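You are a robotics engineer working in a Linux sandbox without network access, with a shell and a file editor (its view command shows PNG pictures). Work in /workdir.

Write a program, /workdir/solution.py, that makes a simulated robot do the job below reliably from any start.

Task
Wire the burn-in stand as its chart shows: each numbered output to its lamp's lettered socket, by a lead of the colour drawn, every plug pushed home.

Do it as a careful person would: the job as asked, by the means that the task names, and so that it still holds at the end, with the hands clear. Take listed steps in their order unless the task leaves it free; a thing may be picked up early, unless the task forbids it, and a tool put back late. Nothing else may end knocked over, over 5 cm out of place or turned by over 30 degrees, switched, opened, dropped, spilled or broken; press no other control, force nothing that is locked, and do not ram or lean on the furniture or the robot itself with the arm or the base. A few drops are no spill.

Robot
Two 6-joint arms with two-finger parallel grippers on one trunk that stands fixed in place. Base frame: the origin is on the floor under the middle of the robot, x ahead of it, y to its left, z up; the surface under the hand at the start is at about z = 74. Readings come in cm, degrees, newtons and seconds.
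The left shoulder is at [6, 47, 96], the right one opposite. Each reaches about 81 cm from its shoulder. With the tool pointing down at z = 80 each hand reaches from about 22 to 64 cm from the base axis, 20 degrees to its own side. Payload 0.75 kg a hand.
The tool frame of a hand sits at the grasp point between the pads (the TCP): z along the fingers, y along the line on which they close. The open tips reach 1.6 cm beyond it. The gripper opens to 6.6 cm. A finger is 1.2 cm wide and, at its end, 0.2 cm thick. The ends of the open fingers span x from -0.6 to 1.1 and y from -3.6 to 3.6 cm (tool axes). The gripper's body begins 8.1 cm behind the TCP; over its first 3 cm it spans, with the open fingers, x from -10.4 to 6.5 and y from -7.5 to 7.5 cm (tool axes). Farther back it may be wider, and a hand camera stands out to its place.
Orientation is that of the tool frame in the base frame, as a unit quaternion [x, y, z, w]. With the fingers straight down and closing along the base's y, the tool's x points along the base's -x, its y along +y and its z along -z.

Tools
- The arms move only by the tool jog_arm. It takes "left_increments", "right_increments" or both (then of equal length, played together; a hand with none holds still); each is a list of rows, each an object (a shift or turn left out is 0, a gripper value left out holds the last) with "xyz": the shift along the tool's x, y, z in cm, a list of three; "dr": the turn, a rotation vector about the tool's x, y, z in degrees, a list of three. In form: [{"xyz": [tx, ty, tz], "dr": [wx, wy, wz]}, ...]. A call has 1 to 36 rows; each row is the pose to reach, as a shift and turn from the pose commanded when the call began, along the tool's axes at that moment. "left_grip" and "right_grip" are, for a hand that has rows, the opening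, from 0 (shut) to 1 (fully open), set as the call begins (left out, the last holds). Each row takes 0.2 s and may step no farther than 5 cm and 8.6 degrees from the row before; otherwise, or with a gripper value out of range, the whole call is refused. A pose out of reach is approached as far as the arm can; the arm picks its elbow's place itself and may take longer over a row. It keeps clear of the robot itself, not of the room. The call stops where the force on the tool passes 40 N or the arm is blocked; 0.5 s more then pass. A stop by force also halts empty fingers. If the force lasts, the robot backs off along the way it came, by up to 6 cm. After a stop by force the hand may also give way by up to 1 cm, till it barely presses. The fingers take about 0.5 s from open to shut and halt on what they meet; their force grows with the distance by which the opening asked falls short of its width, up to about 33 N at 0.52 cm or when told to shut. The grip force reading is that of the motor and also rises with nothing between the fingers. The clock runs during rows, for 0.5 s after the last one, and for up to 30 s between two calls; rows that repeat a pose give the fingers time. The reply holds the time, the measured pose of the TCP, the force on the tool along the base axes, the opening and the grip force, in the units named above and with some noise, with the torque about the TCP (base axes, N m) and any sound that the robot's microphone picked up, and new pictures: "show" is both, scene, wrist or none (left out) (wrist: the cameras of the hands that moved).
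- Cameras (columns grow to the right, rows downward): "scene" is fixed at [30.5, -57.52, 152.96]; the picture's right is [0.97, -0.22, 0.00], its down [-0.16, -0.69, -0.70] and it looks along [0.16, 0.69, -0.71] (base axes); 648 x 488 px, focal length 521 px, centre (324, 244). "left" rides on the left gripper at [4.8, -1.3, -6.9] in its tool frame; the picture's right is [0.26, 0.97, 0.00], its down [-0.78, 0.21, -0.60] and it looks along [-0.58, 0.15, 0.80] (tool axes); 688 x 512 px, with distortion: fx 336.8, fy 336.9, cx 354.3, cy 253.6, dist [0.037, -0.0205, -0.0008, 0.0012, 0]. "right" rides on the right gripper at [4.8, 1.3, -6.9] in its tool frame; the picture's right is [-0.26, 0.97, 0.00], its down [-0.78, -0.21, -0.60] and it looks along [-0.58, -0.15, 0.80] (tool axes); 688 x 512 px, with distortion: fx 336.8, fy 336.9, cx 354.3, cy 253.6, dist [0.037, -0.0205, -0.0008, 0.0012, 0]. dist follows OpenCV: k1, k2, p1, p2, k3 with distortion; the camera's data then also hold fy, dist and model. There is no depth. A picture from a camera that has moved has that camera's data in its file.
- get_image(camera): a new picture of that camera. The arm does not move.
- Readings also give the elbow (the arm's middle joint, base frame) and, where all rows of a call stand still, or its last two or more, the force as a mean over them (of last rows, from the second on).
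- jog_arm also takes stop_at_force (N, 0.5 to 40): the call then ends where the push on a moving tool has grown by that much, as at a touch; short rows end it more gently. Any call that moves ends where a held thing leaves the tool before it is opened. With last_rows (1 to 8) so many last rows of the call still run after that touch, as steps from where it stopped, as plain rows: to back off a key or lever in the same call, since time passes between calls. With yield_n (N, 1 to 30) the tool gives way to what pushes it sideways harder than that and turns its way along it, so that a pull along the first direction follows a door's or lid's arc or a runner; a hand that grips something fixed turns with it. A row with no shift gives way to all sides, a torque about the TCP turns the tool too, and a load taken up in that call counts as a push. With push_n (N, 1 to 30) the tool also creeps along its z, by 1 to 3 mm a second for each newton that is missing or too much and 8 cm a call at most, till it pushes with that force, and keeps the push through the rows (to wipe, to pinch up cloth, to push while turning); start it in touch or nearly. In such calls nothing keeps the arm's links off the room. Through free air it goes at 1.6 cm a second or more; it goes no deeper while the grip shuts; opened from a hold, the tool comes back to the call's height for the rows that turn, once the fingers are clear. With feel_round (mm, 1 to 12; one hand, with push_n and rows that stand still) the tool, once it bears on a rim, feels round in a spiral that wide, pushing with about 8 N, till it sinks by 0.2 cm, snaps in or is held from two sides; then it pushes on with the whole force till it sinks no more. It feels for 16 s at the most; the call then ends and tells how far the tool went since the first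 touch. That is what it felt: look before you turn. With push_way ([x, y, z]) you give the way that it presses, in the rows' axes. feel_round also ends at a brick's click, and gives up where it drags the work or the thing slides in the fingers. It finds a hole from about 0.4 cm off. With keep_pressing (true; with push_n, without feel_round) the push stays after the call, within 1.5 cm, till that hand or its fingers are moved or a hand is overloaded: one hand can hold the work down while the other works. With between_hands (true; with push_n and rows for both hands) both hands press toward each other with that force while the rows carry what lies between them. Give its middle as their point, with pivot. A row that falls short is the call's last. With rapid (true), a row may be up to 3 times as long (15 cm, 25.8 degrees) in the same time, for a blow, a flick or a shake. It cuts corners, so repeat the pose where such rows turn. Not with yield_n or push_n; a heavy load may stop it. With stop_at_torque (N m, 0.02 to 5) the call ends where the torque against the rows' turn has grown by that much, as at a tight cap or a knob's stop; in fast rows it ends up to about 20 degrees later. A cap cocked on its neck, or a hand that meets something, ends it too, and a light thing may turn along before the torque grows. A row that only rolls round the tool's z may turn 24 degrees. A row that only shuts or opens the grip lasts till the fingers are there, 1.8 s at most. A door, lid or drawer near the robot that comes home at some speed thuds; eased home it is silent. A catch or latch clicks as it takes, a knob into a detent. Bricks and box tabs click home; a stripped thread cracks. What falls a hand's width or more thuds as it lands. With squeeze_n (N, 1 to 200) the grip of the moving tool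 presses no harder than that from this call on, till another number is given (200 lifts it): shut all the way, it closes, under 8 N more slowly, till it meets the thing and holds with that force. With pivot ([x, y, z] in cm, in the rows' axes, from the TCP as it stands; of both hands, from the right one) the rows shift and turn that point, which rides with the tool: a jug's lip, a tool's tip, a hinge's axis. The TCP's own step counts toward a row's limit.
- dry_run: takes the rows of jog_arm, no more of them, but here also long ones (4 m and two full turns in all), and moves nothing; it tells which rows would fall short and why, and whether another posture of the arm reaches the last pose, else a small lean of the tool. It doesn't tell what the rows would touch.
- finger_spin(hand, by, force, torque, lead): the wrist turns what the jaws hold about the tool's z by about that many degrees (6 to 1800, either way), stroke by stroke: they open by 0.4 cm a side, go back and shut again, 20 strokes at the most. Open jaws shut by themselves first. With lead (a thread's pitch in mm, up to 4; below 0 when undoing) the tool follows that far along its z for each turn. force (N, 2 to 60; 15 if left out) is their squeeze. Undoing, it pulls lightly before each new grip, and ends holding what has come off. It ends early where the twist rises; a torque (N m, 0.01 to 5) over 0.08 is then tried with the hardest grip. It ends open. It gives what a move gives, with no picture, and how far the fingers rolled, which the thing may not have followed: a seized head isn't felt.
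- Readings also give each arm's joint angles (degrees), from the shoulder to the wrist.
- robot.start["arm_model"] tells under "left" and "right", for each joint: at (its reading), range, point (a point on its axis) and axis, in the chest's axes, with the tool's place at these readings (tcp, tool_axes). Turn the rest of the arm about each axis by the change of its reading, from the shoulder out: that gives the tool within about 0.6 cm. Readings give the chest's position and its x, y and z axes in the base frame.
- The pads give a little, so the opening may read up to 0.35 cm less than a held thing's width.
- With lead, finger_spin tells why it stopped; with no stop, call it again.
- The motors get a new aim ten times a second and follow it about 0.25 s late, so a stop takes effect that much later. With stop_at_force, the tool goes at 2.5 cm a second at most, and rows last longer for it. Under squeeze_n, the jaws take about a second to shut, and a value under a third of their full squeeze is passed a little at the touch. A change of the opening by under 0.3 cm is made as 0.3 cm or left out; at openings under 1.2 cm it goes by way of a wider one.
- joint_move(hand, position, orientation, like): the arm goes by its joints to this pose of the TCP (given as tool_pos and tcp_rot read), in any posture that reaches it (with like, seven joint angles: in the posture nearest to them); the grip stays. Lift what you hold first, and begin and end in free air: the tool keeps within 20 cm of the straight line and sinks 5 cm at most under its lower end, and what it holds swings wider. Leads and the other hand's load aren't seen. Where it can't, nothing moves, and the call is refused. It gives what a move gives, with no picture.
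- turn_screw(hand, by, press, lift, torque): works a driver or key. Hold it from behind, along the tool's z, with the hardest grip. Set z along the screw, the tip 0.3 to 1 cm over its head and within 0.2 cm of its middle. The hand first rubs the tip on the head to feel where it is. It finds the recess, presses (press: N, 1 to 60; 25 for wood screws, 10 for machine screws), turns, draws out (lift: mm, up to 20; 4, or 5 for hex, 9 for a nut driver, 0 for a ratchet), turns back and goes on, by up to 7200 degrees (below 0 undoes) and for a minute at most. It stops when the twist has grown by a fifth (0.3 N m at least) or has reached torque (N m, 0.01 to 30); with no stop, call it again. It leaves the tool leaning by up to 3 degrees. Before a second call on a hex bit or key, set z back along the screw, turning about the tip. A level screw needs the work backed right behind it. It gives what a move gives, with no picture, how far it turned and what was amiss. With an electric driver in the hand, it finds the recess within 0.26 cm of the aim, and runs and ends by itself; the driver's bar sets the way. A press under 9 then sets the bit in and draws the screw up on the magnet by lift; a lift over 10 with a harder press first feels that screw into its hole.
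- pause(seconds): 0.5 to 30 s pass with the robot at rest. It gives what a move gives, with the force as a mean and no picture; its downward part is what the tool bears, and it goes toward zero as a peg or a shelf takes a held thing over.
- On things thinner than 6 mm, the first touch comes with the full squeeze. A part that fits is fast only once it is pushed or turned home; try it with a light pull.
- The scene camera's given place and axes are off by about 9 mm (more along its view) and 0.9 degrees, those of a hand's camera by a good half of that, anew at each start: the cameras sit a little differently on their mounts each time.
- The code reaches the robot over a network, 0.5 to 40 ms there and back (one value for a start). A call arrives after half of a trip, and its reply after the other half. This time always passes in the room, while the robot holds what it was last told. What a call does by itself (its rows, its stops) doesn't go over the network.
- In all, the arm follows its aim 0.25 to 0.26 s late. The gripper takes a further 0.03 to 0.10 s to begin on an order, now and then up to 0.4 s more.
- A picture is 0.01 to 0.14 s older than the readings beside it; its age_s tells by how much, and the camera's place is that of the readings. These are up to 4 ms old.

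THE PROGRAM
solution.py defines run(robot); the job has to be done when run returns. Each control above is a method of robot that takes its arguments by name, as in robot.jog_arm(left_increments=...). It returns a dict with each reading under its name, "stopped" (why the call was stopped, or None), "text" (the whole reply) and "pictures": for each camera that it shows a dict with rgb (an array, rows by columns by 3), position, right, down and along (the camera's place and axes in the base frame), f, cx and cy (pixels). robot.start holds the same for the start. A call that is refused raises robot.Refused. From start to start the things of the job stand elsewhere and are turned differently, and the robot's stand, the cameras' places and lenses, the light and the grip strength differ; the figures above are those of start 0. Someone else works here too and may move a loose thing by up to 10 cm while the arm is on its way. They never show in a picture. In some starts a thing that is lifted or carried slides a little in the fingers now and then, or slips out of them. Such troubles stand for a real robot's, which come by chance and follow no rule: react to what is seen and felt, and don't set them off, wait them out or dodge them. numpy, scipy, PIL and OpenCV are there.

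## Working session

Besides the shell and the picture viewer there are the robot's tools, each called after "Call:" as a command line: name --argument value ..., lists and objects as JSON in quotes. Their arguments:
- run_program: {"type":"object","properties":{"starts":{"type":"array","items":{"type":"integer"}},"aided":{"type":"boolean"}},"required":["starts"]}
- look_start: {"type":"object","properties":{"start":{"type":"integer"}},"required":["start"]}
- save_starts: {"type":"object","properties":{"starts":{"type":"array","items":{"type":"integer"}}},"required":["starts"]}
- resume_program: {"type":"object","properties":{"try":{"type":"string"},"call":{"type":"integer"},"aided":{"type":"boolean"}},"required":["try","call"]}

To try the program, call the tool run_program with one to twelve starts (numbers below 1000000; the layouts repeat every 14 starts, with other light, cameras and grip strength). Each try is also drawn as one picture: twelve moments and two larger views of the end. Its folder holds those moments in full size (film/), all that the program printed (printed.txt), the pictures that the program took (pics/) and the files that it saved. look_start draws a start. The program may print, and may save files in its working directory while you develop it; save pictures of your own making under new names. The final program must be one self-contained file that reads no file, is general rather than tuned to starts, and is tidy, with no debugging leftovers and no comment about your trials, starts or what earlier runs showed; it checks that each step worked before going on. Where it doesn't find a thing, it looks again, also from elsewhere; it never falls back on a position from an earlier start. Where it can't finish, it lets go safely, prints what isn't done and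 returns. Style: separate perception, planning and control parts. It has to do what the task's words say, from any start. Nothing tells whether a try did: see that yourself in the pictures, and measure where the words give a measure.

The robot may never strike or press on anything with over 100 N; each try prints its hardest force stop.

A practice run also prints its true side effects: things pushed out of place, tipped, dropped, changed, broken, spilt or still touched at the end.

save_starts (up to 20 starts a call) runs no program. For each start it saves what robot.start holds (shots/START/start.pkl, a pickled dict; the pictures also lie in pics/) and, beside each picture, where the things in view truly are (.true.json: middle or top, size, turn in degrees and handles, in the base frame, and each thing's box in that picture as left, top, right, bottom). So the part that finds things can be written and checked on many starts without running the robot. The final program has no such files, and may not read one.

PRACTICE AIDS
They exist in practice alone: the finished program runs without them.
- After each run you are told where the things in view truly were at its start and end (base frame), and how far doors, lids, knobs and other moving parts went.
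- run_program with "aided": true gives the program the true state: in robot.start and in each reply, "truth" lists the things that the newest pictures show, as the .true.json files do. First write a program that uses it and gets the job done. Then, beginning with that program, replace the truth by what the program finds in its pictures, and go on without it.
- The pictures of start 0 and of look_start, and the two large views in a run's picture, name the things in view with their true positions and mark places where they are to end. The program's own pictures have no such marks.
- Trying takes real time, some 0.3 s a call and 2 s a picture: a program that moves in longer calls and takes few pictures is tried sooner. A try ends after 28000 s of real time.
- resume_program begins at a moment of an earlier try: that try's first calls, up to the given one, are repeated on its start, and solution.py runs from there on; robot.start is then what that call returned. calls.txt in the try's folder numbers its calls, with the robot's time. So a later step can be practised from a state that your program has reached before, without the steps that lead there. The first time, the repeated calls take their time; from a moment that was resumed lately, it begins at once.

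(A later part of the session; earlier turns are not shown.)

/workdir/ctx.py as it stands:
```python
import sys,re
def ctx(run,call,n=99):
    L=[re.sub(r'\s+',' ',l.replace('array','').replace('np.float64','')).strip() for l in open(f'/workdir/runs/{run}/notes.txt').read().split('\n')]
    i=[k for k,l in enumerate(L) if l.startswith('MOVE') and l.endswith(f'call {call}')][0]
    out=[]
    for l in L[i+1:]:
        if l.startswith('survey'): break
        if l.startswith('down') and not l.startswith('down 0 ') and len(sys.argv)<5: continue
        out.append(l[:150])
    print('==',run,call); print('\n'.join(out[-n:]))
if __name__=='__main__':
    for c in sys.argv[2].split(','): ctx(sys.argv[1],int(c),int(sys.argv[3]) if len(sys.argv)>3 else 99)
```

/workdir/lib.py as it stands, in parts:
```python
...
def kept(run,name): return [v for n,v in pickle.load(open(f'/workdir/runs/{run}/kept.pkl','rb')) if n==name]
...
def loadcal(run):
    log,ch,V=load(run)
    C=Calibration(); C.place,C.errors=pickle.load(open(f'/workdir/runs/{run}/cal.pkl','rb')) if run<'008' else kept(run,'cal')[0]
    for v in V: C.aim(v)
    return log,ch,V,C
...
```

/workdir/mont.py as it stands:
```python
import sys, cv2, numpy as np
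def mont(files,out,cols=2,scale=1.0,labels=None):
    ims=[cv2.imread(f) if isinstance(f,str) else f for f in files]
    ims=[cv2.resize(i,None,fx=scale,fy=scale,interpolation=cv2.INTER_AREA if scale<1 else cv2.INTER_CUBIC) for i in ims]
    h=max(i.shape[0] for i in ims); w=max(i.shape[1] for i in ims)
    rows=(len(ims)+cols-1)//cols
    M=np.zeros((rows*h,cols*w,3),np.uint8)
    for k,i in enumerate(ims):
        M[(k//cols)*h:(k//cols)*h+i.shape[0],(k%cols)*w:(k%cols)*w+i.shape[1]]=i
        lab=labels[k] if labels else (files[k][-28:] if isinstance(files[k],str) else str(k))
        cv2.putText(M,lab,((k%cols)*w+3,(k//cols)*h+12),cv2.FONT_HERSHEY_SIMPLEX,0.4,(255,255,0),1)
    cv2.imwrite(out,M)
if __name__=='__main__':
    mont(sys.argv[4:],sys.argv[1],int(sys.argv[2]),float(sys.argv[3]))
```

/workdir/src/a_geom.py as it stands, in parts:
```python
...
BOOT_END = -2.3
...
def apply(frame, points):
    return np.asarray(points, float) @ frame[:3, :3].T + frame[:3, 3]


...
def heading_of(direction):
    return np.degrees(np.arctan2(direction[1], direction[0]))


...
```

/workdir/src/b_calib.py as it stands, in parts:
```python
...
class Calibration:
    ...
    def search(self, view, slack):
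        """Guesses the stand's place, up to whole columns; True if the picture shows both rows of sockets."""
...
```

```bash
cd /workdir && sed -n 288,316p src/d_plan.py; cat an24.py lib.py short.py; ls runs | tail -30; du -sh runs; df -h . | tail -1
```

```text
def plan_tow(arms, stand, balls, plug, tried):
    """A way to drag a lead by its cord so that its loose plugs come to lie in the clear, or None."""
    cord, last, options = plug.cord, len(plug.cord) - 1, []
    ends = [end for end in (plug, plug.mate) if end.socket is None]
    for index in range(3, last - 2, 2):
        spot = cord[index] * [1, 1, 0] + [0, 0, max(cord[index, 2] - 0.4, table_height(stand)) + BODY_HALF[2]]
        frame = pose(plug_rotation(heading_of(cord[index - 1] - cord[index + 1])), spot)
        around = np.vstack([balls, cord_balls(cord[:max(index - 3, 0)]), cord_balls(cord[index + 4:]), body_balls(plug), body_balls(plug.mate)])
        if crowding(around, frame, [-1.0, -1.5, -1], [1.2, 1.5, CARRY_HEIGHT]) or spot[0] > stand[0, 3] - 3:
            continue
        for bearing, distance in itertools.product(range(0, 360, 30), (4, 6, 8, 10, 13)):
            goal = spot + distance * plug_rotation(bearing)[:, 0]
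            goal[2] = table_height(stand) + BODY_HALF[2]
            slack = CORD_LENGTH * (last - index) / last - np.linalg.norm(goal - plug.mate.tail)
            if not TABLE_STRIP[0] < goal[0] - stand[0, 3] < TABLE_STRIP[1] or (plug.mate.socket is not None and slack < 2.5):
                continue
            frames = [towed(end, index if end is plug else last - index, goal) for end in ends]
            swept = crowding(balls, pose(plug_rotation(bearing), goal), [-distance, -1.8, 0], [1.5, 1.8, CARRY_HEIGHT])
            risk = (0.7 * (spot[2] - goal[2]) + min(1.5 * swept, 7 + 0.1 * swept) + 5 * np.allclose(frames[0], levelled(plug.frame))
                    + 3 * sum(np.linalg.norm(spot - old) < 2.5 for old in tried))
            cost = (risk + 0.12 * distance + 0.015 * abs(bearing - 180) + sum(exposure_cost(balls, stand, lying) for lying in frames)
                    + 3 * (len(frames) == 2 and np.linalg.norm((frames[0] - frames[1])[:3, 3]) < 3.5))
            options.append((cost, risk, frame, pose(frame[:3, :3], goal)))
    for _, risk, frame, goal in sorted(options, key=lambda option: option[0])[:80]:
        holds = [(0.1 * abs(lean - 8), pose(turn([0, 0, sense])) @ CORD_GRIP.hold(lean)) for sense in (0, 180) for lean in (8, 20, -10)]
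        tow = easiest([Tow(stand, frame, arm, CORD_GRIP, hold, [goal], cost) for cost, hold in holds for arm in arms])
        if tow is not None and tow.cost < 2.5:
            note("  tow", round(_, 1), round(risk, 1), frame[:3, 3], goal[:3, 3])  # dev
exec(open('an14.py').read().split("if __name__")[0])
ims=[]
_note=note
def note(*a):
    if a[0]!='survey': _note(*a)
for run,calls in eval(sys.argv[1]):
    J,V=mkjob(run)
    for rec in kept(run,'survey'):
        if rec[0] in calls:
            W,pl,ok,a,b=replay(J,V,rec); print(run,rec[0],ok,round(a,1),round(b,1)); ims.append(draw(J,W,pl))
            for v in W: v.__dict__.pop('maps',0)
mont(ims,'tmp/m.png',2,1.0)
import sys,pickle,time,glob
for f in sorted(glob.glob('/workdir/src/[a-z]_*.py')): exec(compile(open(f).read(),f,'exec'))
from mont import mont
np.set_printoptions(precision=2,suppress=True,linewidth=190)
def note(*a): print(*a)
def keep(*a): pass
class LazyView(HandView):
    def __init__(s,*a):
        global colour_maps
        real=colour_maps; colour_maps=lambda rgb:None
        super().__init__(*a); colour_maps=real; del s.maps
    def __getattr__(s,n):
        if n=='maps': s.maps=colour_maps(s.rgb); return s.maps
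        raise AttributeError(n)
def kept(run,name): return [v for n,v in pickle.load(open(f'/workdir/runs/{run}/kept.pkl','rb')) if n==name]
def load(run):
    log=pickle.load(open(f'/workdir/runs/{run}/log.pkl','rb'))
    st=log[0][2]
    ch={s:Chain(st['arm_model'][s],pose(np.eye(3),[0,0,96])) for s in SIDES}
    V=[]
    files={c:iter(sorted(glob.glob(f'/workdir/runs/{run}/pics/*_{c}.png'),key=lambda f:int(f.split('/')[-1].split('_')[0]))) for c in ('left','right','scene')}
    for n,kw,r in log:
        for c,p in r.get('pictures',{}).items():
            if 'rgb' not in p: p['file']=next(files[c]); p['rgb']=cv2.imread(p['file'])[...,::-1]
    for i,(n,kw,r) in enumerate(log):
        for s in SIDES:
            if s in r.get('pictures',{}) and n!='get_image':
                v=LazyView(r,s,ch[s]); v.call=i; v.reply=r; V.append(v)
    return log,ch,V
def loadcal(run):
    log,ch,V=load(run)
    C=Calibration(); C.place,C.errors=pickle.load(open(f'/workdir/runs/{run}/cal.pkl','rb')) if run<'008' else kept(run,'cal')[0]
    for v in V: C.aim(v)
    return log,ch,V,C
def true_tool(r,s,ch,C):
    q=np.array(r[s+'_joint angles'])[ch[s].used]
    return ch[s].forward(q+C.offsets(s))[0]@C.finger_shift(s)
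def truths(log):
    T={}
    for n,kw,r in log:
        for t in r.get('truth',[]):
            if 'plug' in t['name']: T[tuple(np.round(t['centre'][:2],0))]=t
    return list(T.values())
def truth_frame(t):
    F=pose(plug_rotation(t['yaw']+90),t['centre']); F[2,3]=74.65
    return F@pose(position=[0.8,0,0])
def topdown(views,z,x0=18,x1=60,y0=-55,y1=55,s=10):
    xs=np.arange(x1,x0,-1/s); ys=np.arange(y1,y0,-1/s)
    G=np.zeros((len(xs),len(ys),3)); G[...,0]=xs[:,None]; G[...,1]=ys[None]; G[...,2]=z
    acc=np.zeros(G.shape); W=np.zeros(G.shape[:2])
    for v in views:
        w=v.sample(v.maps,G)[...,3]*(1/np.linalg.norm(G-v.pose[:3,3],axis=2))**6*1e8
        acc+=v.sample(v.rgb,G)*w[...,None]; W+=w
    im=np.clip(1.3*acc/(W[...,None]+1e-9),0,255).astype(np.uint8)[...,::-1].copy()
    px=lambda p:(int(round((y1-p[1])*s)),int(round((x1-p[0])*s)))
    return im,px,G
def surveys(run,which=None,y0=-60,y1=55,s=8):
    log,ch,V,C=loadcal(run); ims=[]
    for k,(call,n,plugs) in enumerate(kept(run,'survey')):
        if which is not None and k not in which: continue
        S=[v for v in V if v.call<call][-n:]
        im,px,G=topdown(S,75,x0=18,x1=58,y0=y0,y1=y1,s=s)
        for c,F,q,sock,cord,doubt in plugs:
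            cv2.arrowedLine(im,px(F[:3,3]),px(apply(F,[3,0,0])),(255,255,255) if cord is not None else (255,0,255),1)
            if cord is not None: cv2.polylines(im,[np.array([px(p) for p in cord])],False,(255,128,0),1)
        cv2.putText(im,f'call {call}',(30,12),0,0.4,(255,255,255))
        ims.append(im)
    return ims
def pics(run,calls,out='tmp/m.png',cols=3,scale=0.66,crop=None,gain=1.4):
    log,ch,V=load(run); W=[v for v in V if v.call in calls]
    ims=[np.clip(v.rgb[::-1,::-1,::-1]*gain,0,255).astype(np.uint8) for v in W] if crop is None else [np.clip(v.rgb[crop[0]:crop[1],crop[2]:crop[3]][::-1,::-1,::-1]*gain,0,255).astype(np.uint8) for v in W]
    mont(ims,out,cols,scale,[f'{v.call} {v.side}' for v in W])
def leads(run,side):
    """per call: read angles, command angles, joint torque from wrench"""
    log=pickle.load(open(f'/workdir/runs/{run}/log.pkl','rb'))
    class Rb: start=log[0][2]
    A=Arm(Rb,side,Calibration()); cmd=A.chain.forward(A.read_angles)[0]; out=[]; ok=True
    for i,(n,kw,r) in enumerate(log[1:],1):
        if side+'_increments' not in kw: continue
        A.take(r); row=kw[side+'_increments'][-1]
        cmd=cmd@pose(turn(row['dr']),row['xyz'])
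        if r['stopped']: cmd=A.chain.forward(A.read_angles)[0]; ok=True
        elif 'push_n' in kw: ok=False
        q=A.chain.solve(cmd,A.read_angles)
        if q is None or not ok: continue
        J=A.chain.jacobian(A.read_angles)[1]
        tau=(np.degrees(J[:3])/100).T@np.array(r[side+'_wrist_force'])+J[3:].T@np.array(r[side+'_wrist_torque'])
        out.append((i,A.read_angles.copy(),q,tau,r))
    return out
def leads2(run,side):
    log=pickle.load(open(f'/workdir/runs/{run}/log.pkl','rb'))
    ch=Chain(log[0][2]['arm_model'][side],pose(np.eye(3),[0,0,96]))
    def rd(r):
        coarse=np.array(r[side+'_joint angles'],float)[ch.used]; tool,J=ch.jacobian(coarse)
        w=np.r_[[100]*3,[20]*3]
        return coarse+np.linalg.lstsq(np.vstack([J*w[:,None],np.eye(6)/0.04]),np.r_[difference(read_tool(r,side),tool)*w,np.zeros(6)],rcond=None)[0]
    cmd=ch.forward(rd(log[0][2]))[0]; out=[]; ok=True
    for i,(n,kw,r) in enumerate(log[1:],1):
        if n=='joint_move' and kw['hand']==side:
            cmd=pose(Rotation.from_quat(kw['orientation']).as_matrix(),kw['position']); ok=True
        elif side+'_increments' in kw:
            row=kw[side+'_increments'][-1]; cmd=cmd@pose(turn(row['dr']),row['xyz'])
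        else: continue
        qr=rd(r)
        if r['stopped']: cmd=ch.forward(qr)[0]; ok=True
        elif 'push_n' in kw: ok=False
        q=ch.solve(cmd,qr)
        if q is None or not ok: continue
        J=ch.jacobian(qr)[1]
        tau=(np.degrees(J[:3])/100).T@np.array(r.get(side+'_mean force',r[side+'_wrist_force']))+J[3:].T@np.array(r[side+'_wrist_torque'])
        out.append((i,qr,q,tau,r))
    return out
def scatter(series,title='',w=440,h=300,lines=False):
    im=np.full((h,w,3),255,np.uint8); X=np.concatenate([s[0] for s in series]); Y=np.concatenate([s[1] for s in series])
    x0,x1,y0,y1=X.min(),X.max()+1e-9,Y.min(),Y.max()+1e-9
    px=lambda x,y:(int(40+(x-x0)/(x1-x0)*(w-55)),int(h-25-(y-y0)/(y1-y0)*(h-45)))
    for lo,hi,ax in((x0,x1,0),(y0,y1,1)):
        st=min([m*10.0**e for e in range(-3,4) for m in(1,2,5) if m*10.0**e>=(hi-lo)/8])
        for v in np.arange(np.ceil(lo/st),np.floor(hi/st)+1)*st:
            a,b=(px(v,y0),px(v,y1)) if ax==0 else (px(x0,v),px(x1,v))
            cv2.line(im,a,b,(150,150,150) if abs(v)<1e-9 else (225,225,225)); cv2.putText(im,'%g'%round(v,4),(a[0]-10,h-8) if ax==0 else (2,a[1]+4),0,0.35,(0,0,0))
    cols=[(255,0,0),(0,0,255),(0,150,0),(200,0,200),(0,160,200),(120,120,0),(0,0,0),(130,130,130)]
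    for k,(xs,ys) in enumerate(series):
        for x,y in zip(xs,ys): cv2.circle(im,px(x,y),2,cols[k%8],-1)
        if lines: cv2.polylines(im,[np.array([px(x,y) for x,y in zip(xs,ys)])],False,cols[k%8],1)
    cv2.putText(im,title,(45,12),0,0.45,(0,0,0)); return im
import sys,re
def short(run,lo=0,hi=10**9,quiet=False):
    L=open(f'/workdir/runs/{run}/notes.txt').read().split('\n'); last=None; out=[]; call=0
    for l in L:
        l=re.sub(r'\s+',' ',l.replace('array','').replace('np.float64','')).strip()
        if l.startswith('survey'):
            call=int(l.split()[1]); last=re.sub(r' t [\d.]+$','',l).replace('survey','S').replace(' seated','').replace(' loose','').replace(' []','')
        elif l.startswith('MOVE'):
            m=re.match(r'MOVE \((\d), (\d), \d\) (\w) \[ ?([-\d.]+) ([-\d.]+) ([-\d.]+) ?\] (-?\d+) -> (.*) (left|right) hold \[ ?([-\d.]+) ([-\d.]+) ([-\d.]+) ?\] roll (\S+) grip (\w+) cost (\S+) .*call (\d+)',l)
            g=m.groups(); dest=g[7]
            if 'T' in dest:
                n=[float(x) for x in re.findall(r'-?\d+\.?\d*',dest)]; dest=('TOW %.0f,%.0f>'%(n[0],n[1]) if 'Tow' in dest else 'REL ')+'%.0f,%.0f h%.0f'%(n[3],n[4],n[6])
            call=int(g[15])
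            if lo<=call<=hi: out.append(f'{g[15]} L{g[0]}{g[1]} {g[2]}({float(g[3]):.0f},{float(g[4]):.0f},{float(g[5])-74.6:.1f}) h{g[6]} {dest} {g[8][0]} {"F" if abs(float(g[11]))>90 else ""}l{-float(g[10]):.0f} r{float(g[12]):.0f} g{g[13]} c{g[14]}'+('' if quiet or not last else ' | '+last.split(' ',2)[2]))
            last=None
        elif re.match(r'(SETBACK|STOPPED|REACH|HEARD|MISW|calibrated|STUCK|NOTE)',l) and lo<=call<=hi: out.append('   '+l[:130])
    if last: out.append(last)
    return out
if __name__=='__main__':
    a=[x for x in sys.argv[1:] if x!='-q']
    print('\n'.join(short(a[0],*map(int,a[1:]),quiet='-q' in sys.argv)))
007_start6
008_start0
008_start2
008_start3
008_start6
009_start0
009_start3
009_start6
010_start0
010_start2
010_start3
010_start6
011_start0
011_start1
011_start2
011_start3
011_start4
011_start5
011_start6
011_start7
012_start10
012_start11
012_start12
012_start13
012_start2
012_start3
012_start4
012_start7
012_start8
012_start9
6.7G	runs
/dev/vda        252G  8.4G   73G  11% /
```

```bash
cd /workdir && cat an14.py; python3 short.py 012_start13 -q | tail -22; python3 short.py 012_start2 -q
```

```text
exec(open('lib.py').read())
def mkjob(run):
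    log,ch,V,C=loadcal(run)
    class Rb: start=log[0][2]
    Rb.log=log
    J=Job(Rb); J.calibration.place,J.calibration.errors=C.place,C.errors
    J.chart=[(0, 2, 0), (1, 0, 1), (2, 1, 1), (3, 5, 0), (4, 3, 1), (5, 4, 0), (6, 7, 0), (7, 6, 1)]
    return J,V
def replay(J,V,rec):
    call,n,plugs=rec; W=[v for v in V if v.call<call][-n:]
    J.snapped={p[3]:next(l for l in J.chart if p[3] in line_sockets(l)) for p in plugs if p[3]}
    t=time.time(); ok=J.read_table(W,{k:0.0 for k in J.snapped}); t1=time.time(); pl=J.plan(); 
    return W,pl,ok,t1-t,time.time()-t1
def draw(J,W,pl,y0=-55,y1=55,s=7):
    im,px,G=topdown(W,75,x0=17,x1=58,y0=y0,y1=y1,s=s)
    for p in J.plugs:
        cv2.arrowedLine(im,px(p.centre),px(apply(p.frame,[3,0,0])),(255,0,255) if p.cord is None else (0,0,0) if p.trapped else (255,255,255),1)
        if p.cord is not None: cv2.polylines(im,[np.array([px(q) for q in p.cord])],False,(255,128,0),1)
    if pl:
        m=pl[0]; cv2.arrowedLine(im,px(m.frame[:3,3]),px(m.way[-1][:3,3]),(255,255,0),2)
        cv2.putText(im,f'{type(m).__name__} {m.socket} {m.arm.side} roll {m.roll} cost {m.cost:.1f}',(10,im.shape[0]-6),0,0.5,(255,255,255))
    return im
if __name__=='__main__':
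  ims=[]
  for run,calls in (('010_start0',(38,521)),('010_start3',(38,422,503,674)),('010_start6',(38,463)),('010_start2',(38,116,324,646))):
    J,V=mkjob(run)
    for rec in kept(run,'survey'):
        if rec[0] in calls:
            W,pl,ok,a,b=replay(J,V,rec); print(run,rec[0],ok,round(a,1),round(b,1)); ims.append(draw(J,W,pl))
  mont(ims,'tmp/m.png',2,1.0)
980 L35 r(38,12,-0.1) h51 (0, 3) l l35 r0 g0 c0.4
1018 L35 r(37,-10,0.1) h-60 (1, 5) r l28 r0 g0 c0.0
1055 L02 r(46,29,0.0) h82 (0, 0) l l22 r0 g2 c17.8
   SETBACK something is in the way of the fingers 1063
1078 L02 r(46,29,-0.0) h82 (0, 0) l l28 r0 g3 c18.6
   SETBACK something is in the way of the fingers 1086
1101 L02 r(46,29,-0.0) h82 TOW 45,25>34,19 h76 l l8 r0 gcord c18.3
   STOPPED 1110 stopped in row 7 (left hand): the force on the tool changed by as much as was asked; the commanded pose now lies on t
   SETBACK the arm was stopped on its way 1113
1129 L02 r(42,26,0.0) h91 TOW 41,10>43,7 h102 l l8 r0 gcord c7.2
1156 L02 r(41,22,-0.0) h97 (0, 0) l l28 r0 g0 c16.0
   STOPPED 1166 stopped in row 6 (left hand): the force on the tool changed by as much as was asked; the commanded pose now lies on t
   STOPPED 1167 stopped in row 16 (left hand): the force on the tool changed by as much as was asked; the commanded pose now lies on 
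   SETBACK the arm was stopped on its way 1170
1186 L02 r(40,24,0.4) h97 TOW 41,9>43,6 h98 l l8 r0 gcord c13.1
1213 L02 r(40,20,0.5) h97 (0, 0) l l28 r0 g0 c16.0
   STOPPED 1225 stopped in row 18 (left hand): the force on the tool changed by as much as was asked; the commanded pose now lies on 
   SETBACK the arm was stopped on its way 1228
1244 L02 r(44,30,0.5) h49 (0, 0) l l35 r0 g1 c15.7
1281 L10 y(50,18,2.3) h-1 (0, 1) l l28 r0 g0 c4.0
1312 L43 y(56,0,8.1) h-1 (1, 3) l l28 r-12 g0 c0.9
S 1347 14 16 of 16
   calibrated [50.92 6.81 77. 0.74] 0.48 [9, 11, 15, 16, 8, 14, 14, 11] 020 101 211 350 431 540 670 761
38 L10 y(43,32,0.1) h20 (1, 0) l l28 r0 g0 c0.0
99 L10 y(44,26,0.1) h23 TOW 38,30>43,39 h-89 l l8 r0 gcord c8.4
125 L10 y(45,28,0.3) h-51 (0, 1) l l22 r0 g0 c0.7
   SETBACK the plug can't be pushed home as it is held 140
155 L10 y(43,27,0.2) h-48 (0, 1) l l28 r0 g0 c0.3
   SETBACK the fingers did not close on the plug alone 167
182 L10 y(43,26,0.3) h-51 (0, 1) l l28 r0 g2 c1.5
   SETBACK the fingers did not close on the plug alone 194
209 L10 y(43,26,0.3) h-50 (0, 1) l l28 r0 g3 c2.6
   SETBACK the fingers did not close on the plug alone 221
236 L67 r(43,-27,0.0) h-36 (0, 6) r l28 r0 g0 c0.0
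272 L67 r(39,-30,0.0) h-63 (1, 7) r l28 r0 g0 c0.0
309 L54 r(45,9,0.1) h-13 (0, 5) l l35 r-22 g0 c1.5
345 L54 r(46,11,0.1) h51 (1, 4) l l35 r0 g0 c0.7
383 L76 y(43,-21,0.1) h15 TOW 37,-22>29,-22 h17 r l8 r0 gcord c5.0
409 L76 y(36,-21,0.0) h20 (0, 7) r l28 r0 g0 c0.0
446 L76 y(40,-18,0.0) h48 TOW 38,-21>32,-21 h52 r l8 r0 gcord c6.5
473 L76 y(33,-18,0.1) h89 (1, 6) r l28 r0 g0 c0.0
511 L43 y(39,-4,0.1) h15 TOW 34,-5>30,-5 h15 r l8 r0 gcord c5.0
538 L43 y(36,-4,0.2) h12 (1, 3) l l28 r0 g0 c0.0
574 L43 y(42,-7,0.1) h-90 TOW 41,5>39,9 h-69 l l8 r0 gcord c7.6
601 L43 y(43,-3,0.1) h-84 TOW 42,5>42,15 h-78 l l8 r0 gcord c12.5
643 L43 y(43,7,0.4) h-83 (0, 4) l l28 r0 g0 c0.0
679 L35 r(36,16,0.0) h-19 REL 43,-9 h-30 l l38 r0 g0 c3.4
707 L35 r(38,21,0.3) h81 (0, 3) l l28 r0 g0 c0.0
744 L35 r(43,-8,0.1) h-54 (1, 5) r l28 r0 g3 c0.6
781 L21 y(46,17,0.0) h-12 (0, 2) l l28 r0 g0 c0.0
817 L21 y(47,30,0.1) h6 (1, 1) l l28 r0 g0 c0.0
854 L02 r(35,41,0.1) h25 (0, 0) l l22 r0 g0 c0.7
891 L02 r(42,33,0.1) h-21 TOW 35,37>31,37 h-51 l l8 r0 gcord c5.0
933 L02 r(37,33,0.2) h-63 (1, 2) l l28 r0 g0 c0.0
969 L10 y(42,27,0.5) h-60 TOW 40,34>35,42 h-103 l l8 r0 gcord c6.7
1011 L10 y(37,38,0.4) h-99 (0, 1) l l28 r0 g0 c0.0
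S 1048 14 16 of 16
```

View /workdir/runs/012_start2/film.png

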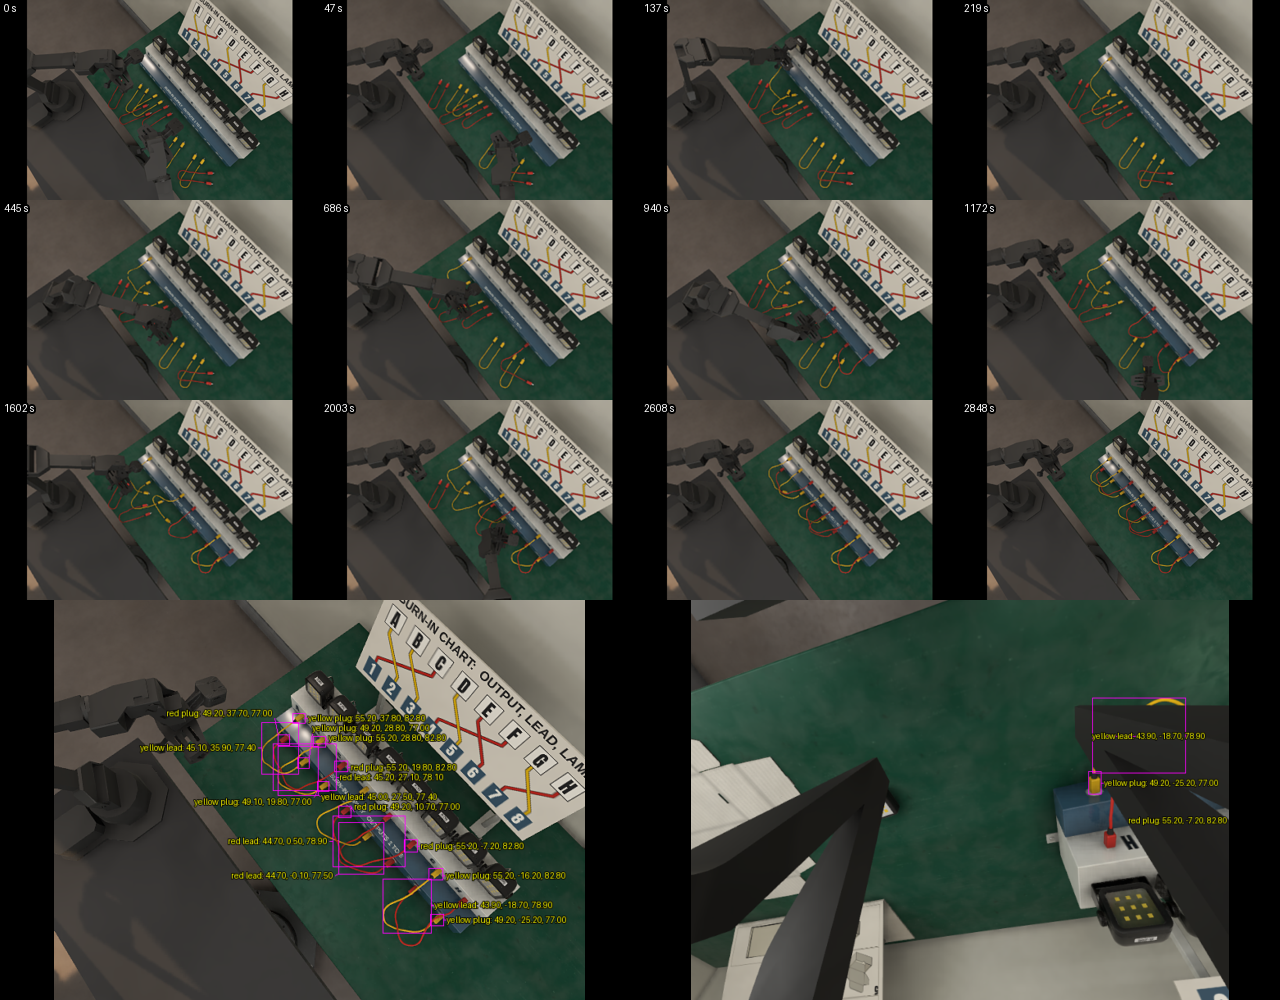

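```bash
cd /workdir && python3 ctx.py 012_start13 1281 30 | cut -c1-200; python3 ctx.py 012_start13 1312 30 | cut -c1-200; grep -n "survey" runs/012_start13/notes.txt | tail -8 | cut -c1-220; python3 depth.py 012 | tail -12; cat depth.py
```

```text
== 012_start13 1281
approach 1 [-1.14 0.09 0.97 -5.69 -2.05 -0.04] 0.88 3.1 z 3.97
approach 2 [ -1.42 0.15 0.98 -12.57 0.14 0.5 ] 0.82 3.0 z 3.98
down 0 [ 0.12 0.01 0.11 0.02 -0.39 0.03] [-0.6 0.9 1.2]
shut 1.18
push 2 [-1.42 -0.04 0.05] [-10.21 4.09 8.24] call 1291
push 7 [-1.42 -0.04 0.04] [-11.6 2.6 5.06] call 1292
push 13 [-1.4 -0.1 0.01] [-14.04 2.1 4.93] call 1293
== 012_start13 1312
approach 1 [ 0.36 -0.05 -0.47 7.53 -2.71 -3.6 ] 0.9 3.2 z 8.33
approach 2 [ 0.23 -0.02 -0.34 14.96 -1.17 -2.01] 0.9 5.4 z 8.46
down 0 [-0.03 0.07 -0.03 -0.12 -0.16 0.08] [-3.7 4.6 0.3]
shut 1.19
push 2 [ 0.25 -0.1 -0.31] [ 1.85 -1.84 -5.34] call 1322
push 7 [ 0.25 -0.13 -0.32] [-0.37 -3.75 -3.12] call 1323
push 13 [ 0.27 -0.18 -0.31] [-4. -5.64 -3.17] call 1324
push 19 [ 0.32 -0.21 -0.31] [-5.2 -9.34 -1.96] call 1325
push 25 [ 0.35 -0.25 -0.33] [-9.73 -7.86 -4.11] call 1326
push 31 [ 0.36 -0.28 -0.33] [-13.24 -4.27 -5.64] call 1327
push 37 [ 0.36 -0.29 -0.34] [-12.37 -5.38 -5.42] call 1328
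601:survey 1129 14 seated 15 of 15 loose  r26T [] [] t 2885.3
611:survey 1156 14 seated 15 of 15 loose  r22T [] [('proud', (1, 0), np.float64(0.18))] t 2958.4
627:survey 1186 14 seated 15 of 15 loose  r24T [] [('proud', (0, 1), np.float64(0.24)), ('proud', (1, 0), np.float64(0.19))] t 3035.5
637:survey 1213 14 seated 15 of 15 loose  r20 [] [('proud', (0, 1), np.float64(0.28)), ('proud', (1, 2), np.float64(0.15))] t 3108.2
653:survey 1244 14 seated 15 of 15 loose  r30 [] [('proud', (0, 1), np.float64(0.31))] t 3202.8
673:survey 1281 14 seated 16 of 16 loose  [] [('proud', (0, 1), np.float64(0.31))] t 3296.9
687:survey 1312 14 seated 16 of 16 loose  [] [('proud', (1, 3), np.float64(0.24))] t 3369.7
705:survey 1347 14 seated 16 of 16 loose  [] [] t 3451.7
012_start10 12 49.10 49.20 49.20 49.20 49.20 49.20 55.20 55.20 55.20 55.20 55.20 55.20
012_start11 12 49.20 49.20 49.20 49.20 49.10 49.20 55.20 55.20 55.20 55.20 55.20 55.10
012_start12 14 44.20 44.20 30.70 32.30 44.20 44.20 44.20 44.20 50.10 50.10 50.20 50.20 50.10 50.20
012_start13 12 49.20 48.90 49.20 49.20 49.20 49.10 55.10 55.10 55.20 55.20 55.10 55.10
012_start2 11 49.20 49.20 49.10 49.20 49.20 55.20 55.20 55.20 55.20 55.20 55.20
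012_start3 10 49.10 49.20 49.10 49.20 49.20 55.10 55.20 55.20 55.20 55.20
012_start4 10 49.20 49.20 49.20 49.20 49.20 55.10 55.10 55.20 55.20 55.10
012_start7 12 49.20 49.10 49.10 49.20 49.20 49.20 55.10 55.20 55.20 55.10 55.20 55.10
012_start8 12 49.10 49.10 49.10 49.20 49.20 49.10 55.10 55.10 55.10 55.10 55.10 55.10
012_start9 13 44.10 44.10 44.20 44.20 34.20 34.00 44.20 44.20 50.10 50.20 50.20 50.20 50.20
{'name': 'red plug', 'centre': [44.2, 5.8, 77.0], 'size': [1.3, 1.3, 4.6], 'yaw': -90.0, 'tilt': 90, 'foot_top_z': [76.3, 77.7]}
{'yellow lead', 'red lead', 'red plug', 'yellow plug'}
import pickle,sys,glob,numpy as np
def final(run):
    log=pickle.load(open(f'/workdir/runs/{run}/log.pkl','rb')); T={}
    for n,kw,r in log[-16:]:
        for t in r.get('truth',[]):
            if 'plug' in t['name']: T[tuple(np.round(np.array(t['centre'])/2))]=t
    return log,T
if __name__=='__main__':
  for run in sorted(glob.glob(f'/workdir/runs/{sys.argv[1]}_*')):
    run=run.split('/')[-1]; log,T=final(run)
    C=sorted([t['centre'] for t in T.values()],key=lambda c:(c[2]>80,-c[1]))
    print(run,len(C),' '.join('%.2f'%c[0] for c in C))
  print(list(T.values())[0]); print({t['name'] for n,kw,r in log for t in r.get('truth',[])})
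```

```bash
cd /workdir && cp -r src old/src_012b 2>/dev/null; cat > an27.py <<'EOF'
# how the mate of a carried plug moves
exec(open('lib.py').read())
import re
rows=[]
for run in sorted(glob.glob('runs/01[12]_*')):
    run=run.split('/')[-1]
    S=kept(run,'survey'); L=open(f'runs/{run}/notes.txt').read().replace('array','').split('\n')
    for i,l in enumerate(L):
        if not l.startswith('MOVE') or 'Tow' in l: continue
        call=int(l.split()[-1]); 
        rest=[]
        for m in L[i+1:]:
            if m.startswith('survey'): break
            rest.append(m)
        if any('SETBACK' in m for m in rest): continue
        before=[s for s in S if s[0]<=call][-1]; later=[s for s in S if s[0]>call]
        if not later: continue
        after=later[0]
        c=np.array([float(x) for x in re.search(r'\[(.*?)\]',l).group(1).split()])
        p=min(before[2],key=lambda p:np.linalg.norm(p[1][:3,3]-c))
        if p[4] is None or p[3] is not None: continue
        tail=lambda q:apply(q[1],[BOOT_END,0,0])
        mate=min(before[2],key=lambda q:np.linalg.norm(tail(q)-p[4][-1]))
        if mate[3] is not None: continue
        m=re.search(r'-> \((\d), (\d)\)',l)
        if m: q=[q for q in after[2] if q[3]==(int(m.group(1)),int(m.group(2)))]
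        else:
            g=np.array([float(x) for x in re.findall(r'\[(.*?)\]',l)[2].split()]); q=[min(after[2],key=lambda q:np.linalg.norm(q[1][:3,3]-g))]
        if not q or q[0][4] is None or q[0][5]>20: continue
        q=q[0]; m2=min(after[2],key=lambda r:np.linalg.norm(tail(r)-q[4][-1]))
        rows.append((run,call,bool(m),p[1],q[1],mate[1],m2[1],q[3]))
pickle.dump(rows,open('tmp/drag.pkl','wb'))
T=lambda F:apply(F,[BOOT_END,0,0])
for r in sorted(rows,key=lambda r:np.linalg.norm(T(r[4])-T(r[5]))):
    run,call,ins,p,q,m,m2,sock=r; d=np.linalg.norm(T(q)-T(m)); dm=(m2-m)[:2,3]
    if np.linalg.norm(dm)>2.5 or d>19: print(run[1:3],run[9:],call,sock or 'REL','d %.0f after %.0f'%(d,np.linalg.norm(T(q)-T(m2))),'p(%.0f,%.0f)h%.0f>(%.0f,%.0f)'%(*p[:2,3],heading_of(p[:3,0]),*q[:2,3]),'m(%.0f,%.0f)h%.0f>(%.0f,%.0f)h%.0f'%(*m[:2,3],heading_of(m[:3,0]),*m2[:2,3],heading_of(m2[:3,0])))
print(len(rows))
EOF
python3 an27.py
```

```text
Traceback (most recent call last):
  File "/workdir/an27.py", line 28, in <module>
    g=np.array([float(x) for x in re.findall(r'\[(.*?)\]',l)[2].split()]); q=[min(after[2],key=lambda q:np.linalg.norm(q[1][:3,3]-g))]
                ~~~~~^^^
ValueError: could not convert string to float: '43.24,'
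```

```bash
cd /workdir && sed -i "s/re.findall(r'\\\\\[(.\*?)\\\\\]',l)\[2\].split()/re.findall(r'\\\\[(.*?)\\\\]',l)[2].replace(',',' ').split()/" an27.py && grep -n "findall" an27.py | cut -c1-140 && python3 an27.py
```

```text
28:            g=np.array([float(x) for x in re.findall(r'\[(.*?)\]',l)[2].replace(',',' ').split()]); q=[min(after[2],key=lambda q:np.linal
12 3 38 (0, 1) d 11 after 9 p(36,28)h-27>(49,29) m(38,32)h-26>(40,34)h34
11 3 38 (0, 1) d 11 after 9 p(36,27)h-27>(49,29) m(38,32)h-26>(40,34)h34
12 2 854 (0, 0) d 12 after 9 p(35,41)h25>(49,38) m(37,37)h25>(42,33)h-21
11 6 38 (0, 1) d 13 after 11 p(36,12)h-12>(49,14) m(37,17)h-9>(38,19)h48
12 11 550 (0, 0) d 13 after 9 p(38,23)h-20>(49,18) m(36,18)h-20>(41,13)h-17
12 12 735 (0, 0) d 15 after 12 p(34,36)h19>(45,32) m(31,29)h25>(34,25)h-54
11 5 883 (0, 3) d 16 after 10 p(36,8)h-3>(49,11) m(35,3)h7>(38,4)h-109
12 2 707 (0, 3) d 19 after 18 p(38,21)h81>(50,11) m(43,-9)h-53>(43,-8)h-54
11 0 904 (0, 3) d 19 after 18 p(40,17)h65>(50,10) m(40,-7)h-33>(40,-7)h-57
12 8 645 (0, 6) d 19 after 16 p(37,-46)h-16>(49,-37) m(35,-50)h-13>(36,-49)h-58
11 1 718 (0, 3) d 20 after 18 p(36,14)h64>(49,10) m(42,-10)h-42>(43,-9)h-70
12 11 188 (0, 6) d 20 after 18 p(44,-51)h-20>(49,-36) m(43,-55)h-19>(43,-55)h-53
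12 4 460 (1, 3) d 20 after 17 p(38,9)h-40>(55,11) m(38,2)h-38>(38,2)h-98
12 13 356 (0, 6) d 20 after 15 p(37,-39)h31>(50,-27) m(39,-43)h32>(40,-41)h-53
12 4 209 (0, 6) d 20 after 16 p(40,-30)h24>(49,-16) m(41,-34)h25>(42,-33)h-48
11 1 411 REL d 20 after 16 p(36,-5)h10>(43,10) m(37,-10)h10>(38,-9)h-63
12 4 591 (0, 3) d 20 after 19 p(38,15)h80>(49,11) m(42,-9)h-30>(42,-9)h-55
12 10 605 (0, 3) d 20 after 19 p(39,15)h77>(49,10) m(42,-10)h-33>(42,-10)h-57
12 7 847 (0, 3) d 21 after 20 p(35,21)h90>(50,10) m(35,-5)h-19>(35,-5)h-41
12 7 1068 REL d 21 after 17 p(35,-10)h5>(40,10) m(39,-11)h22>(39,-10)h-46
12 10 370 (0, 6) d 21 after 19 p(46,-32)h-13>(49,-17) m(45,-37)h-10>(45,-37)h-50
12 2 309 (0, 5) d 21 after 17 p(45,9)h-13>(50,-7) m(46,13)h-13>(46,11)h51
11 5 434 (1, 3) d 21 after 17 p(45,-1)h-1>(55,11) m(45,-6)h-0>(46,-5)h-70
11 6 811 (0, 3) d 21 after 22 p(35,-3)h75>(49,-4) m(42,-25)h-9>(40,-26)h-36
12 10 476 REL d 22 after 15 p(39,-9)h43>(39,5) m(39,-16)h48>(39,-12)h-31
11 5 1169 (0, 6) d 22 after 19 p(47,-34)h-10>(49,-16) m(49,-38)h-4>(49,-37)h-45
11 1 112 (1, 0) d 22 after 17 p(38,32)h-3>(55,37) m(38,27)h-2>(40,28)h-94
11 0 342 (1, 1) d 22 after 18 p(46,16)h-12>(56,28) m(45,11)h-12>(47,12)h-82
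12 13 952 REL d 22 after 19 p(41,8)h-6>(37,-10) m(37,13)h-15>(38,12)h51
11 6 235 (1, 1) d 23 after 20 p(44,-0)h-21>(55,14) m(42,-4)h-32>(43,-4)h-91
11 7 478 (1, 1) d 23 after 22 p(44,15)h-22>(56,28) m(42,10)h-19>(42,10)h-65
12 7 436 (1, 1) d 23 after 22 p(44,14)h-22>(56,28) m(42,10)h-20>(42,10)h-67
12 9 731 REL d 24 after 18 p(37,-35)h21>(34,-16) m(38,-40)h22>(37,-37)h-49
11 1 843 (1, 2) d 24 after 23 p(42,17)h-7>(55,19) m(39,38)h68>(39,38)h100
12 10 732 (1, 2) d 24 after 23 p(42,17)h-7>(55,19) m(38,38)h68>(38,38)h103
11 5 668 (0, 5) d 24 after 15 p(34,-4)h-32>(49,-7) m(35,13)h36>(44,5)h-13
12 4 355 (1, 1) d 24 after 20 p(44,13)h17>(55,29) m(45,9)h18>(46,10)h-70
12 4 761 (1, 2) d 24 after 24 p(42,17)h-10>(55,20) m(37,39)h72>(37,38)h108
12 9 477 (1, 3) d 24 after 21 p(39,-10)h-11>(50,5) m(38,-14)h-11>(39,-14)h-83
11 3 1244 REL d 24 after 15 p(28,-5)h63>(42,13) m(34,-11)h-8>(34,-3)h-81
11 0 38 (1, 0) d 24 after 19 p(36,31)h-5>(56,37) m(36,26)h-6>(38,26)h-103
12 11 344 (1, 1) d 25 after 22 p(44,-7)h-16>(55,9) m(42,-11)h-16>(43,-11)h-58
12 3 411 (1, 2) d 25 after 23 p(42,18)h-25>(55,20) m(37,39)h68>(38,39)h101
11 7 1056 (1, 2) d 25 after 24 p(43,17)h-22>(56,19) m(39,39)h68>(40,39)h94
11 3 646 REL d 25 after 19 p(35,38)h-16>(42,18) m(36,42)h-15>(37,39)h67
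12 3 265 (1, 1) d 25 after 23 p(42,14)h-5>(55,29) m(42,9)h-2>(42,9)h-74
11 3 575 (1, 1) d 25 after 23 p(42,14)h-4>(55,29) m(42,9)h-2>(42,8)h-74
12 3 369 REL d 25 after 19 p(35,38)h-17>(42,18) m(36,42)h-16>(37,39)h68
11 2 206 (0, 0) d 25 after 22 p(40,25)h2>(49,38) m(36,16)h-19>(38,17)h-77
12 10 269 (1, 1) d 25 after 21 p(43,13)h5>(55,28) m(43,8)h6>(45,9)h-80
11 3 687 (1, 2) d 25 after 24 p(42,18)h-23>(55,20) m(37,39)h67>(38,39)h102
12 9 374 (1, 1) d 26 after 22 p(35,9)h-12>(50,23) m(34,4)h-11>(36,5)h-95
12 2 538 (1, 3) d 26 after 21 p(36,-4)h12>(56,11) m(41,-8)h15>(42,-7)h-90
11 7 655 (1, 3) d 26 after 22 p(35,-4)h-20>(56,10) m(39,-9)h-7>(40,-8)h-102
11 1 264 (1, 1) d 26 after 23 p(38,15)h-9>(55,28) m(37,11)h-6>(39,11)h-73
12 12 267 (1, 1) d 27 after 23 p(35,8)h-19>(51,23) m(34,3)h-18>(36,4)h-96
11 6 948 (1, 3) d 27 after 22 p(33,-15)h-17>(55,-4) m(36,-21)h-13>(38,-21)h-103
12 10 704 REL d 27 after 19 p(34,39)h-13>(42,17) m(39,43)h-16>(38,38)h68
12 8 540 (1, 1) d 27 after 24 p(36,6)h10>(55,8) m(37,-11)h-45>(38,-11)h-109
11 0 877 REL d 27 after 21 p(40,17)h1>(40,-7) m(40,21)h1>(40,17)h65
11 7 1016 REL d 27 after 19 p(39,40)h-8>(43,17) m(40,45)h-11>(39,39)h70
12 12 386 (1, 3) d 28 after 23 p(35,-11)h-15>(50,5) m(34,-16)h-14>(35,-15)h-97
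11 5 587 REL d 28 after 16 p(35,16)h-6>(43,-7) m(36,21)h-6>(45,10)h-14
12 11 421 (1, 3) d 28 after 24 p(41,-27)h-13>(55,-9) m(39,-32)h-13>(40,-30)h-102
12 4 733 REL d 28 after 19 p(33,43)h-15>(42,17) m(38,45)h-26>(37,39)h72
12 8 186 (1, 3) d 29 after 25 p(37,-26)h-30>(55,-10) m(35,-30)h-30>(36,-28)h-119
11 5 199 (1, 1) d 29 after 23 p(37,12)h11>(55,29) m(38,8)h11>(39,10)h-83
11 1 816 REL d 29 after 19 p(38,41)h-11>(42,17) m(40,46)h-16>(39,38)h68
12 9 580 REL d 29 after 22 p(34,14)h9>(37,-12) m(33,19)h8>(33,13)h74
12 2 679 REL d 30 after 25 p(36,16)h-19>(43,-9) m(38,21)h-31>(38,21)h81
12 8 423 (1, 2) d 30 after 23 p(35,20)h6>(55,-1) m(42,25)h-6>(42,21)h102
12 7 583 REL d 30 after 20 p(36,40)h-8>(43,14) m(42,44)h-13>(40,37)h73
11 6 109 (1, 2) d 30 after 23 p(45,29)h37>(55,5) m(42,32)h38>(41,26)h98
11 3 911 REL d 30 after 20 p(34,24)h-8>(42,-2) m(35,27)h-17>(36,20)h71
12 10 577 REL d 32 after 22 p(41,19)h7>(42,-10) m(40,23)h7>(39,15)h77
11 0 427 (1, 2) d 32 after 24 p(39,40)h30>(56,19) m(36,44)h28>(39,39)h109
12 9 268 (1, 2) d 32 after 23 p(40,39)h-3>(50,14) m(40,43)h-4>(40,37)h89
11 5 111 (1, 2) d 32 after 25 p(33,36)h30>(55,20) m(31,40)h30>(33,36)h128
12 7 708 REL d 32 after 24 p(43,14)h4>(35,-5) m(37,29)h60>(35,21)h84
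12 4 562 REL d 32 after 21 p(36,19)h-16>(42,-9) m(37,23)h-17>(38,15)h80
12 13 706 (1, 2) d 33 after 21 p(45,34)h-10>(56,9) m(46,39)h-11>(46,29)h81
12 11 497 (1, 5) d 33 after 23 p(41,-3)h-1>(55,-27) m(41,2)h-2>(43,-6)h91
11 1 691 REL d 34 after 21 p(34,21)h-24>(42,-10) m(35,24)h-32>(36,14)h64
12 13 796 (1, 3) d 34 after 24 p(36,-21)h55>(56,0) m(38,-27)h59>(40,-20)h-108
11 6 783 REL d 34 after 20 p(32,5)h-23>(42,-25) m(34,8)h-34>(35,-3)h75
12 8 267 (1, 5) d 35 after 25 p(39,-2)h25>(55,-28) m(37,3)h24>(38,-5)h107
11 7 1355 REL d 36 after 21 p(34,26)h-27>(40,-7) m(36,29)h-40>(36,17)h72
12 3 1043 REL d 36 after 19 p(36,27)h-50>(39,-4) m(37,31)h-67>(35,17)h66
162
```

```bash
cd /workdir && cat > an28.py <<'EOF'
# approach fits: flat against twisted body, and the fit's height
exec(open('lib.py').read())
import re
for run in sorted(glob.glob('runs/01[12]_*')):
    run=run.split('/')[-1]
    L=open(f'runs/{run}/notes.txt').read().replace('array','').split('\n')
    for i,l in enumerate(L):
        if not l.startswith('MOVE') or 'Tow' in l: continue
        call=int(l.split()[-1]); ap=[]; shut=None; sb=''
        for m in L[i+1:]:
            if m.startswith('survey'): break
            if m.startswith(' approach'): ap.append(re.sub(r'\s+',' ',m[10:]))
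            if m.startswith(' shut'): shut=float(m.split()[1])
            if m.startswith('SETBACK'): sb=m[8:40]
        odd=ap and (abs(float(ap[-1].split()[-1])-0.65)>0.33 and float(ap[-1].split()[-1])<0.65 or float(ap[-1].split(']')[1].split()[0])<0.72)
        if (shut is not None and abs(shut-1.19)>0.1) or odd: print(run,call,shut,re.search(r'cost (\S+)',l).group(1),ap[-1],sb)
EOF
python3 an28.py
```

```text
011_start1 159 1.65 0.0 2 [ 0.08 0.06 -0.07 7.26 10.99 -3.18] 0.84 6.7 z 0.91 the fingers did not close on the
011_start1 185 1.66 1.4 2 [ 0.05 0.08 0.02 5.59 23.05 -0.62] 0.92 6.7 z 1.0 the fingers did not close on the
011_start5 249 1.2 0.7 2 [-0.08 -0.03 -0.13 7.26 8.12 -2.56] 0.69 6.3 z 0.93 
011_start6 998 1.19 0.5 2 [ 0.03 0.16 -0.59 21.89 -9.92 -0.93] 0.64 2.0 z 0.23 the plug can't be pushed home as
011_start7 957 1.21 0.0 2 [-0.3 -0.43 -0.49 -5.02 -1.59 -1.88] 0.83 6.1 z 0.26 
011_start7 1287 1.2 4.5 2 [ 0.27 0.04 -0.51 -5.09 -2.02 -2.05] 0.94 7.7 z 0.21 
012_start12 427 1.2 0.0 2 [-0.23 -0.22 -0.68 23.59 -7.78 1.96] 0.64 4.8 z 0.15 the plug can't be pushed home as
012_start12 458 1.66 0.4 2 [ 0.17 -0.08 -0.33 -24.38 24.68 -1.83] 0.92 6.3 z 0.74 the fingers did not close on the
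012_start12 484 1.66 1.4 2 [-0.12 0.06 -0.09 -5.99 12.91 -1.4 ] 0.86 2.9 z 0.99 the fingers did not close on the
012_start12 990 0.0 20.7 2 [ -2.23 0.37 1.19 -7.97 -1.03 -10.75] 0.77 3.0 z 1.93 the fingers did not close on the
012_start13 836 None 0.0 2 [ 0.1 0.41 -0.5 23.49 -8.7 -3.51] 0.57 2.1 z 0.31 the plug is no longer where it w
012_start13 858 1.19 1.6 2 [-0.2 -0.29 -0.71 8.86 -5.85 1.04] 0.67 6.3 z 0.03 the plug can't be pushed home as
012_start2 155 1.67 0.3 2 [ -0.01 0.04 0.11 -17.85 21.94 -0.83] 0.93 7.1 z 0.95 the fingers did not close on the
012_start2 182 1.67 1.5 2 [ 0.03 -0. 0.03 -16.52 25.52 0.26] 0.93 6.8 z 0.91 the fingers did not close on the
012_start2 209 1.67 2.6 2 [ 0.02 0.03 0.03 -17.04 23.07 -0.6 ] 0.92 7.1 z 0.93 the fingers did not close on the
012_start7 1096 1.19 0.0 2 [ 0.34 -0.22 -0.47 3.67 4.31 -0.29] 0.93 6.2 z 0.3 
012_start7 1133 1.19 0.0 2 [ 0.15 0.35 -0.32 -2.18 0.66 -0.68] 0.89 6.1 z 0.31 
012_start8 229 1.2 0.0 2 [-0.29 -0.32 -0.46 4.13 -5.15 1.23] 0.77 6.2 z 0.18 
012_start8 603 1.2 0.4 2 [-0.13 0.09 -0.09 19.26 -9.1 2.64] 0.68 4.4 z 0.26 
```

```bash
cd /workdir && cat > an29.py <<'EOF'
exec(open('lib.py').read())
ims=[];T=[]
for run,call in (('012_start12',427),('012_start13',836),('012_start13',858),('012_start2',155),('011_start6',998),('012_start8',603),('012_start7',1096),('012_start8',229)):
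    log,ch,V,C=loadcal(run); W=[v for v in V if v.call>call][:2]
    for v in W:
        ims.append(np.clip(v.rgb[40:400,120:560][::-1,::-1,::-1]*1.5,0,255).astype(np.uint8)); T.append(f'{run} {v.call}')
mont(ims,'tmp/m.png',4,0.75,T)
EOF
python3 an29.py
```

```text
(no output)
```

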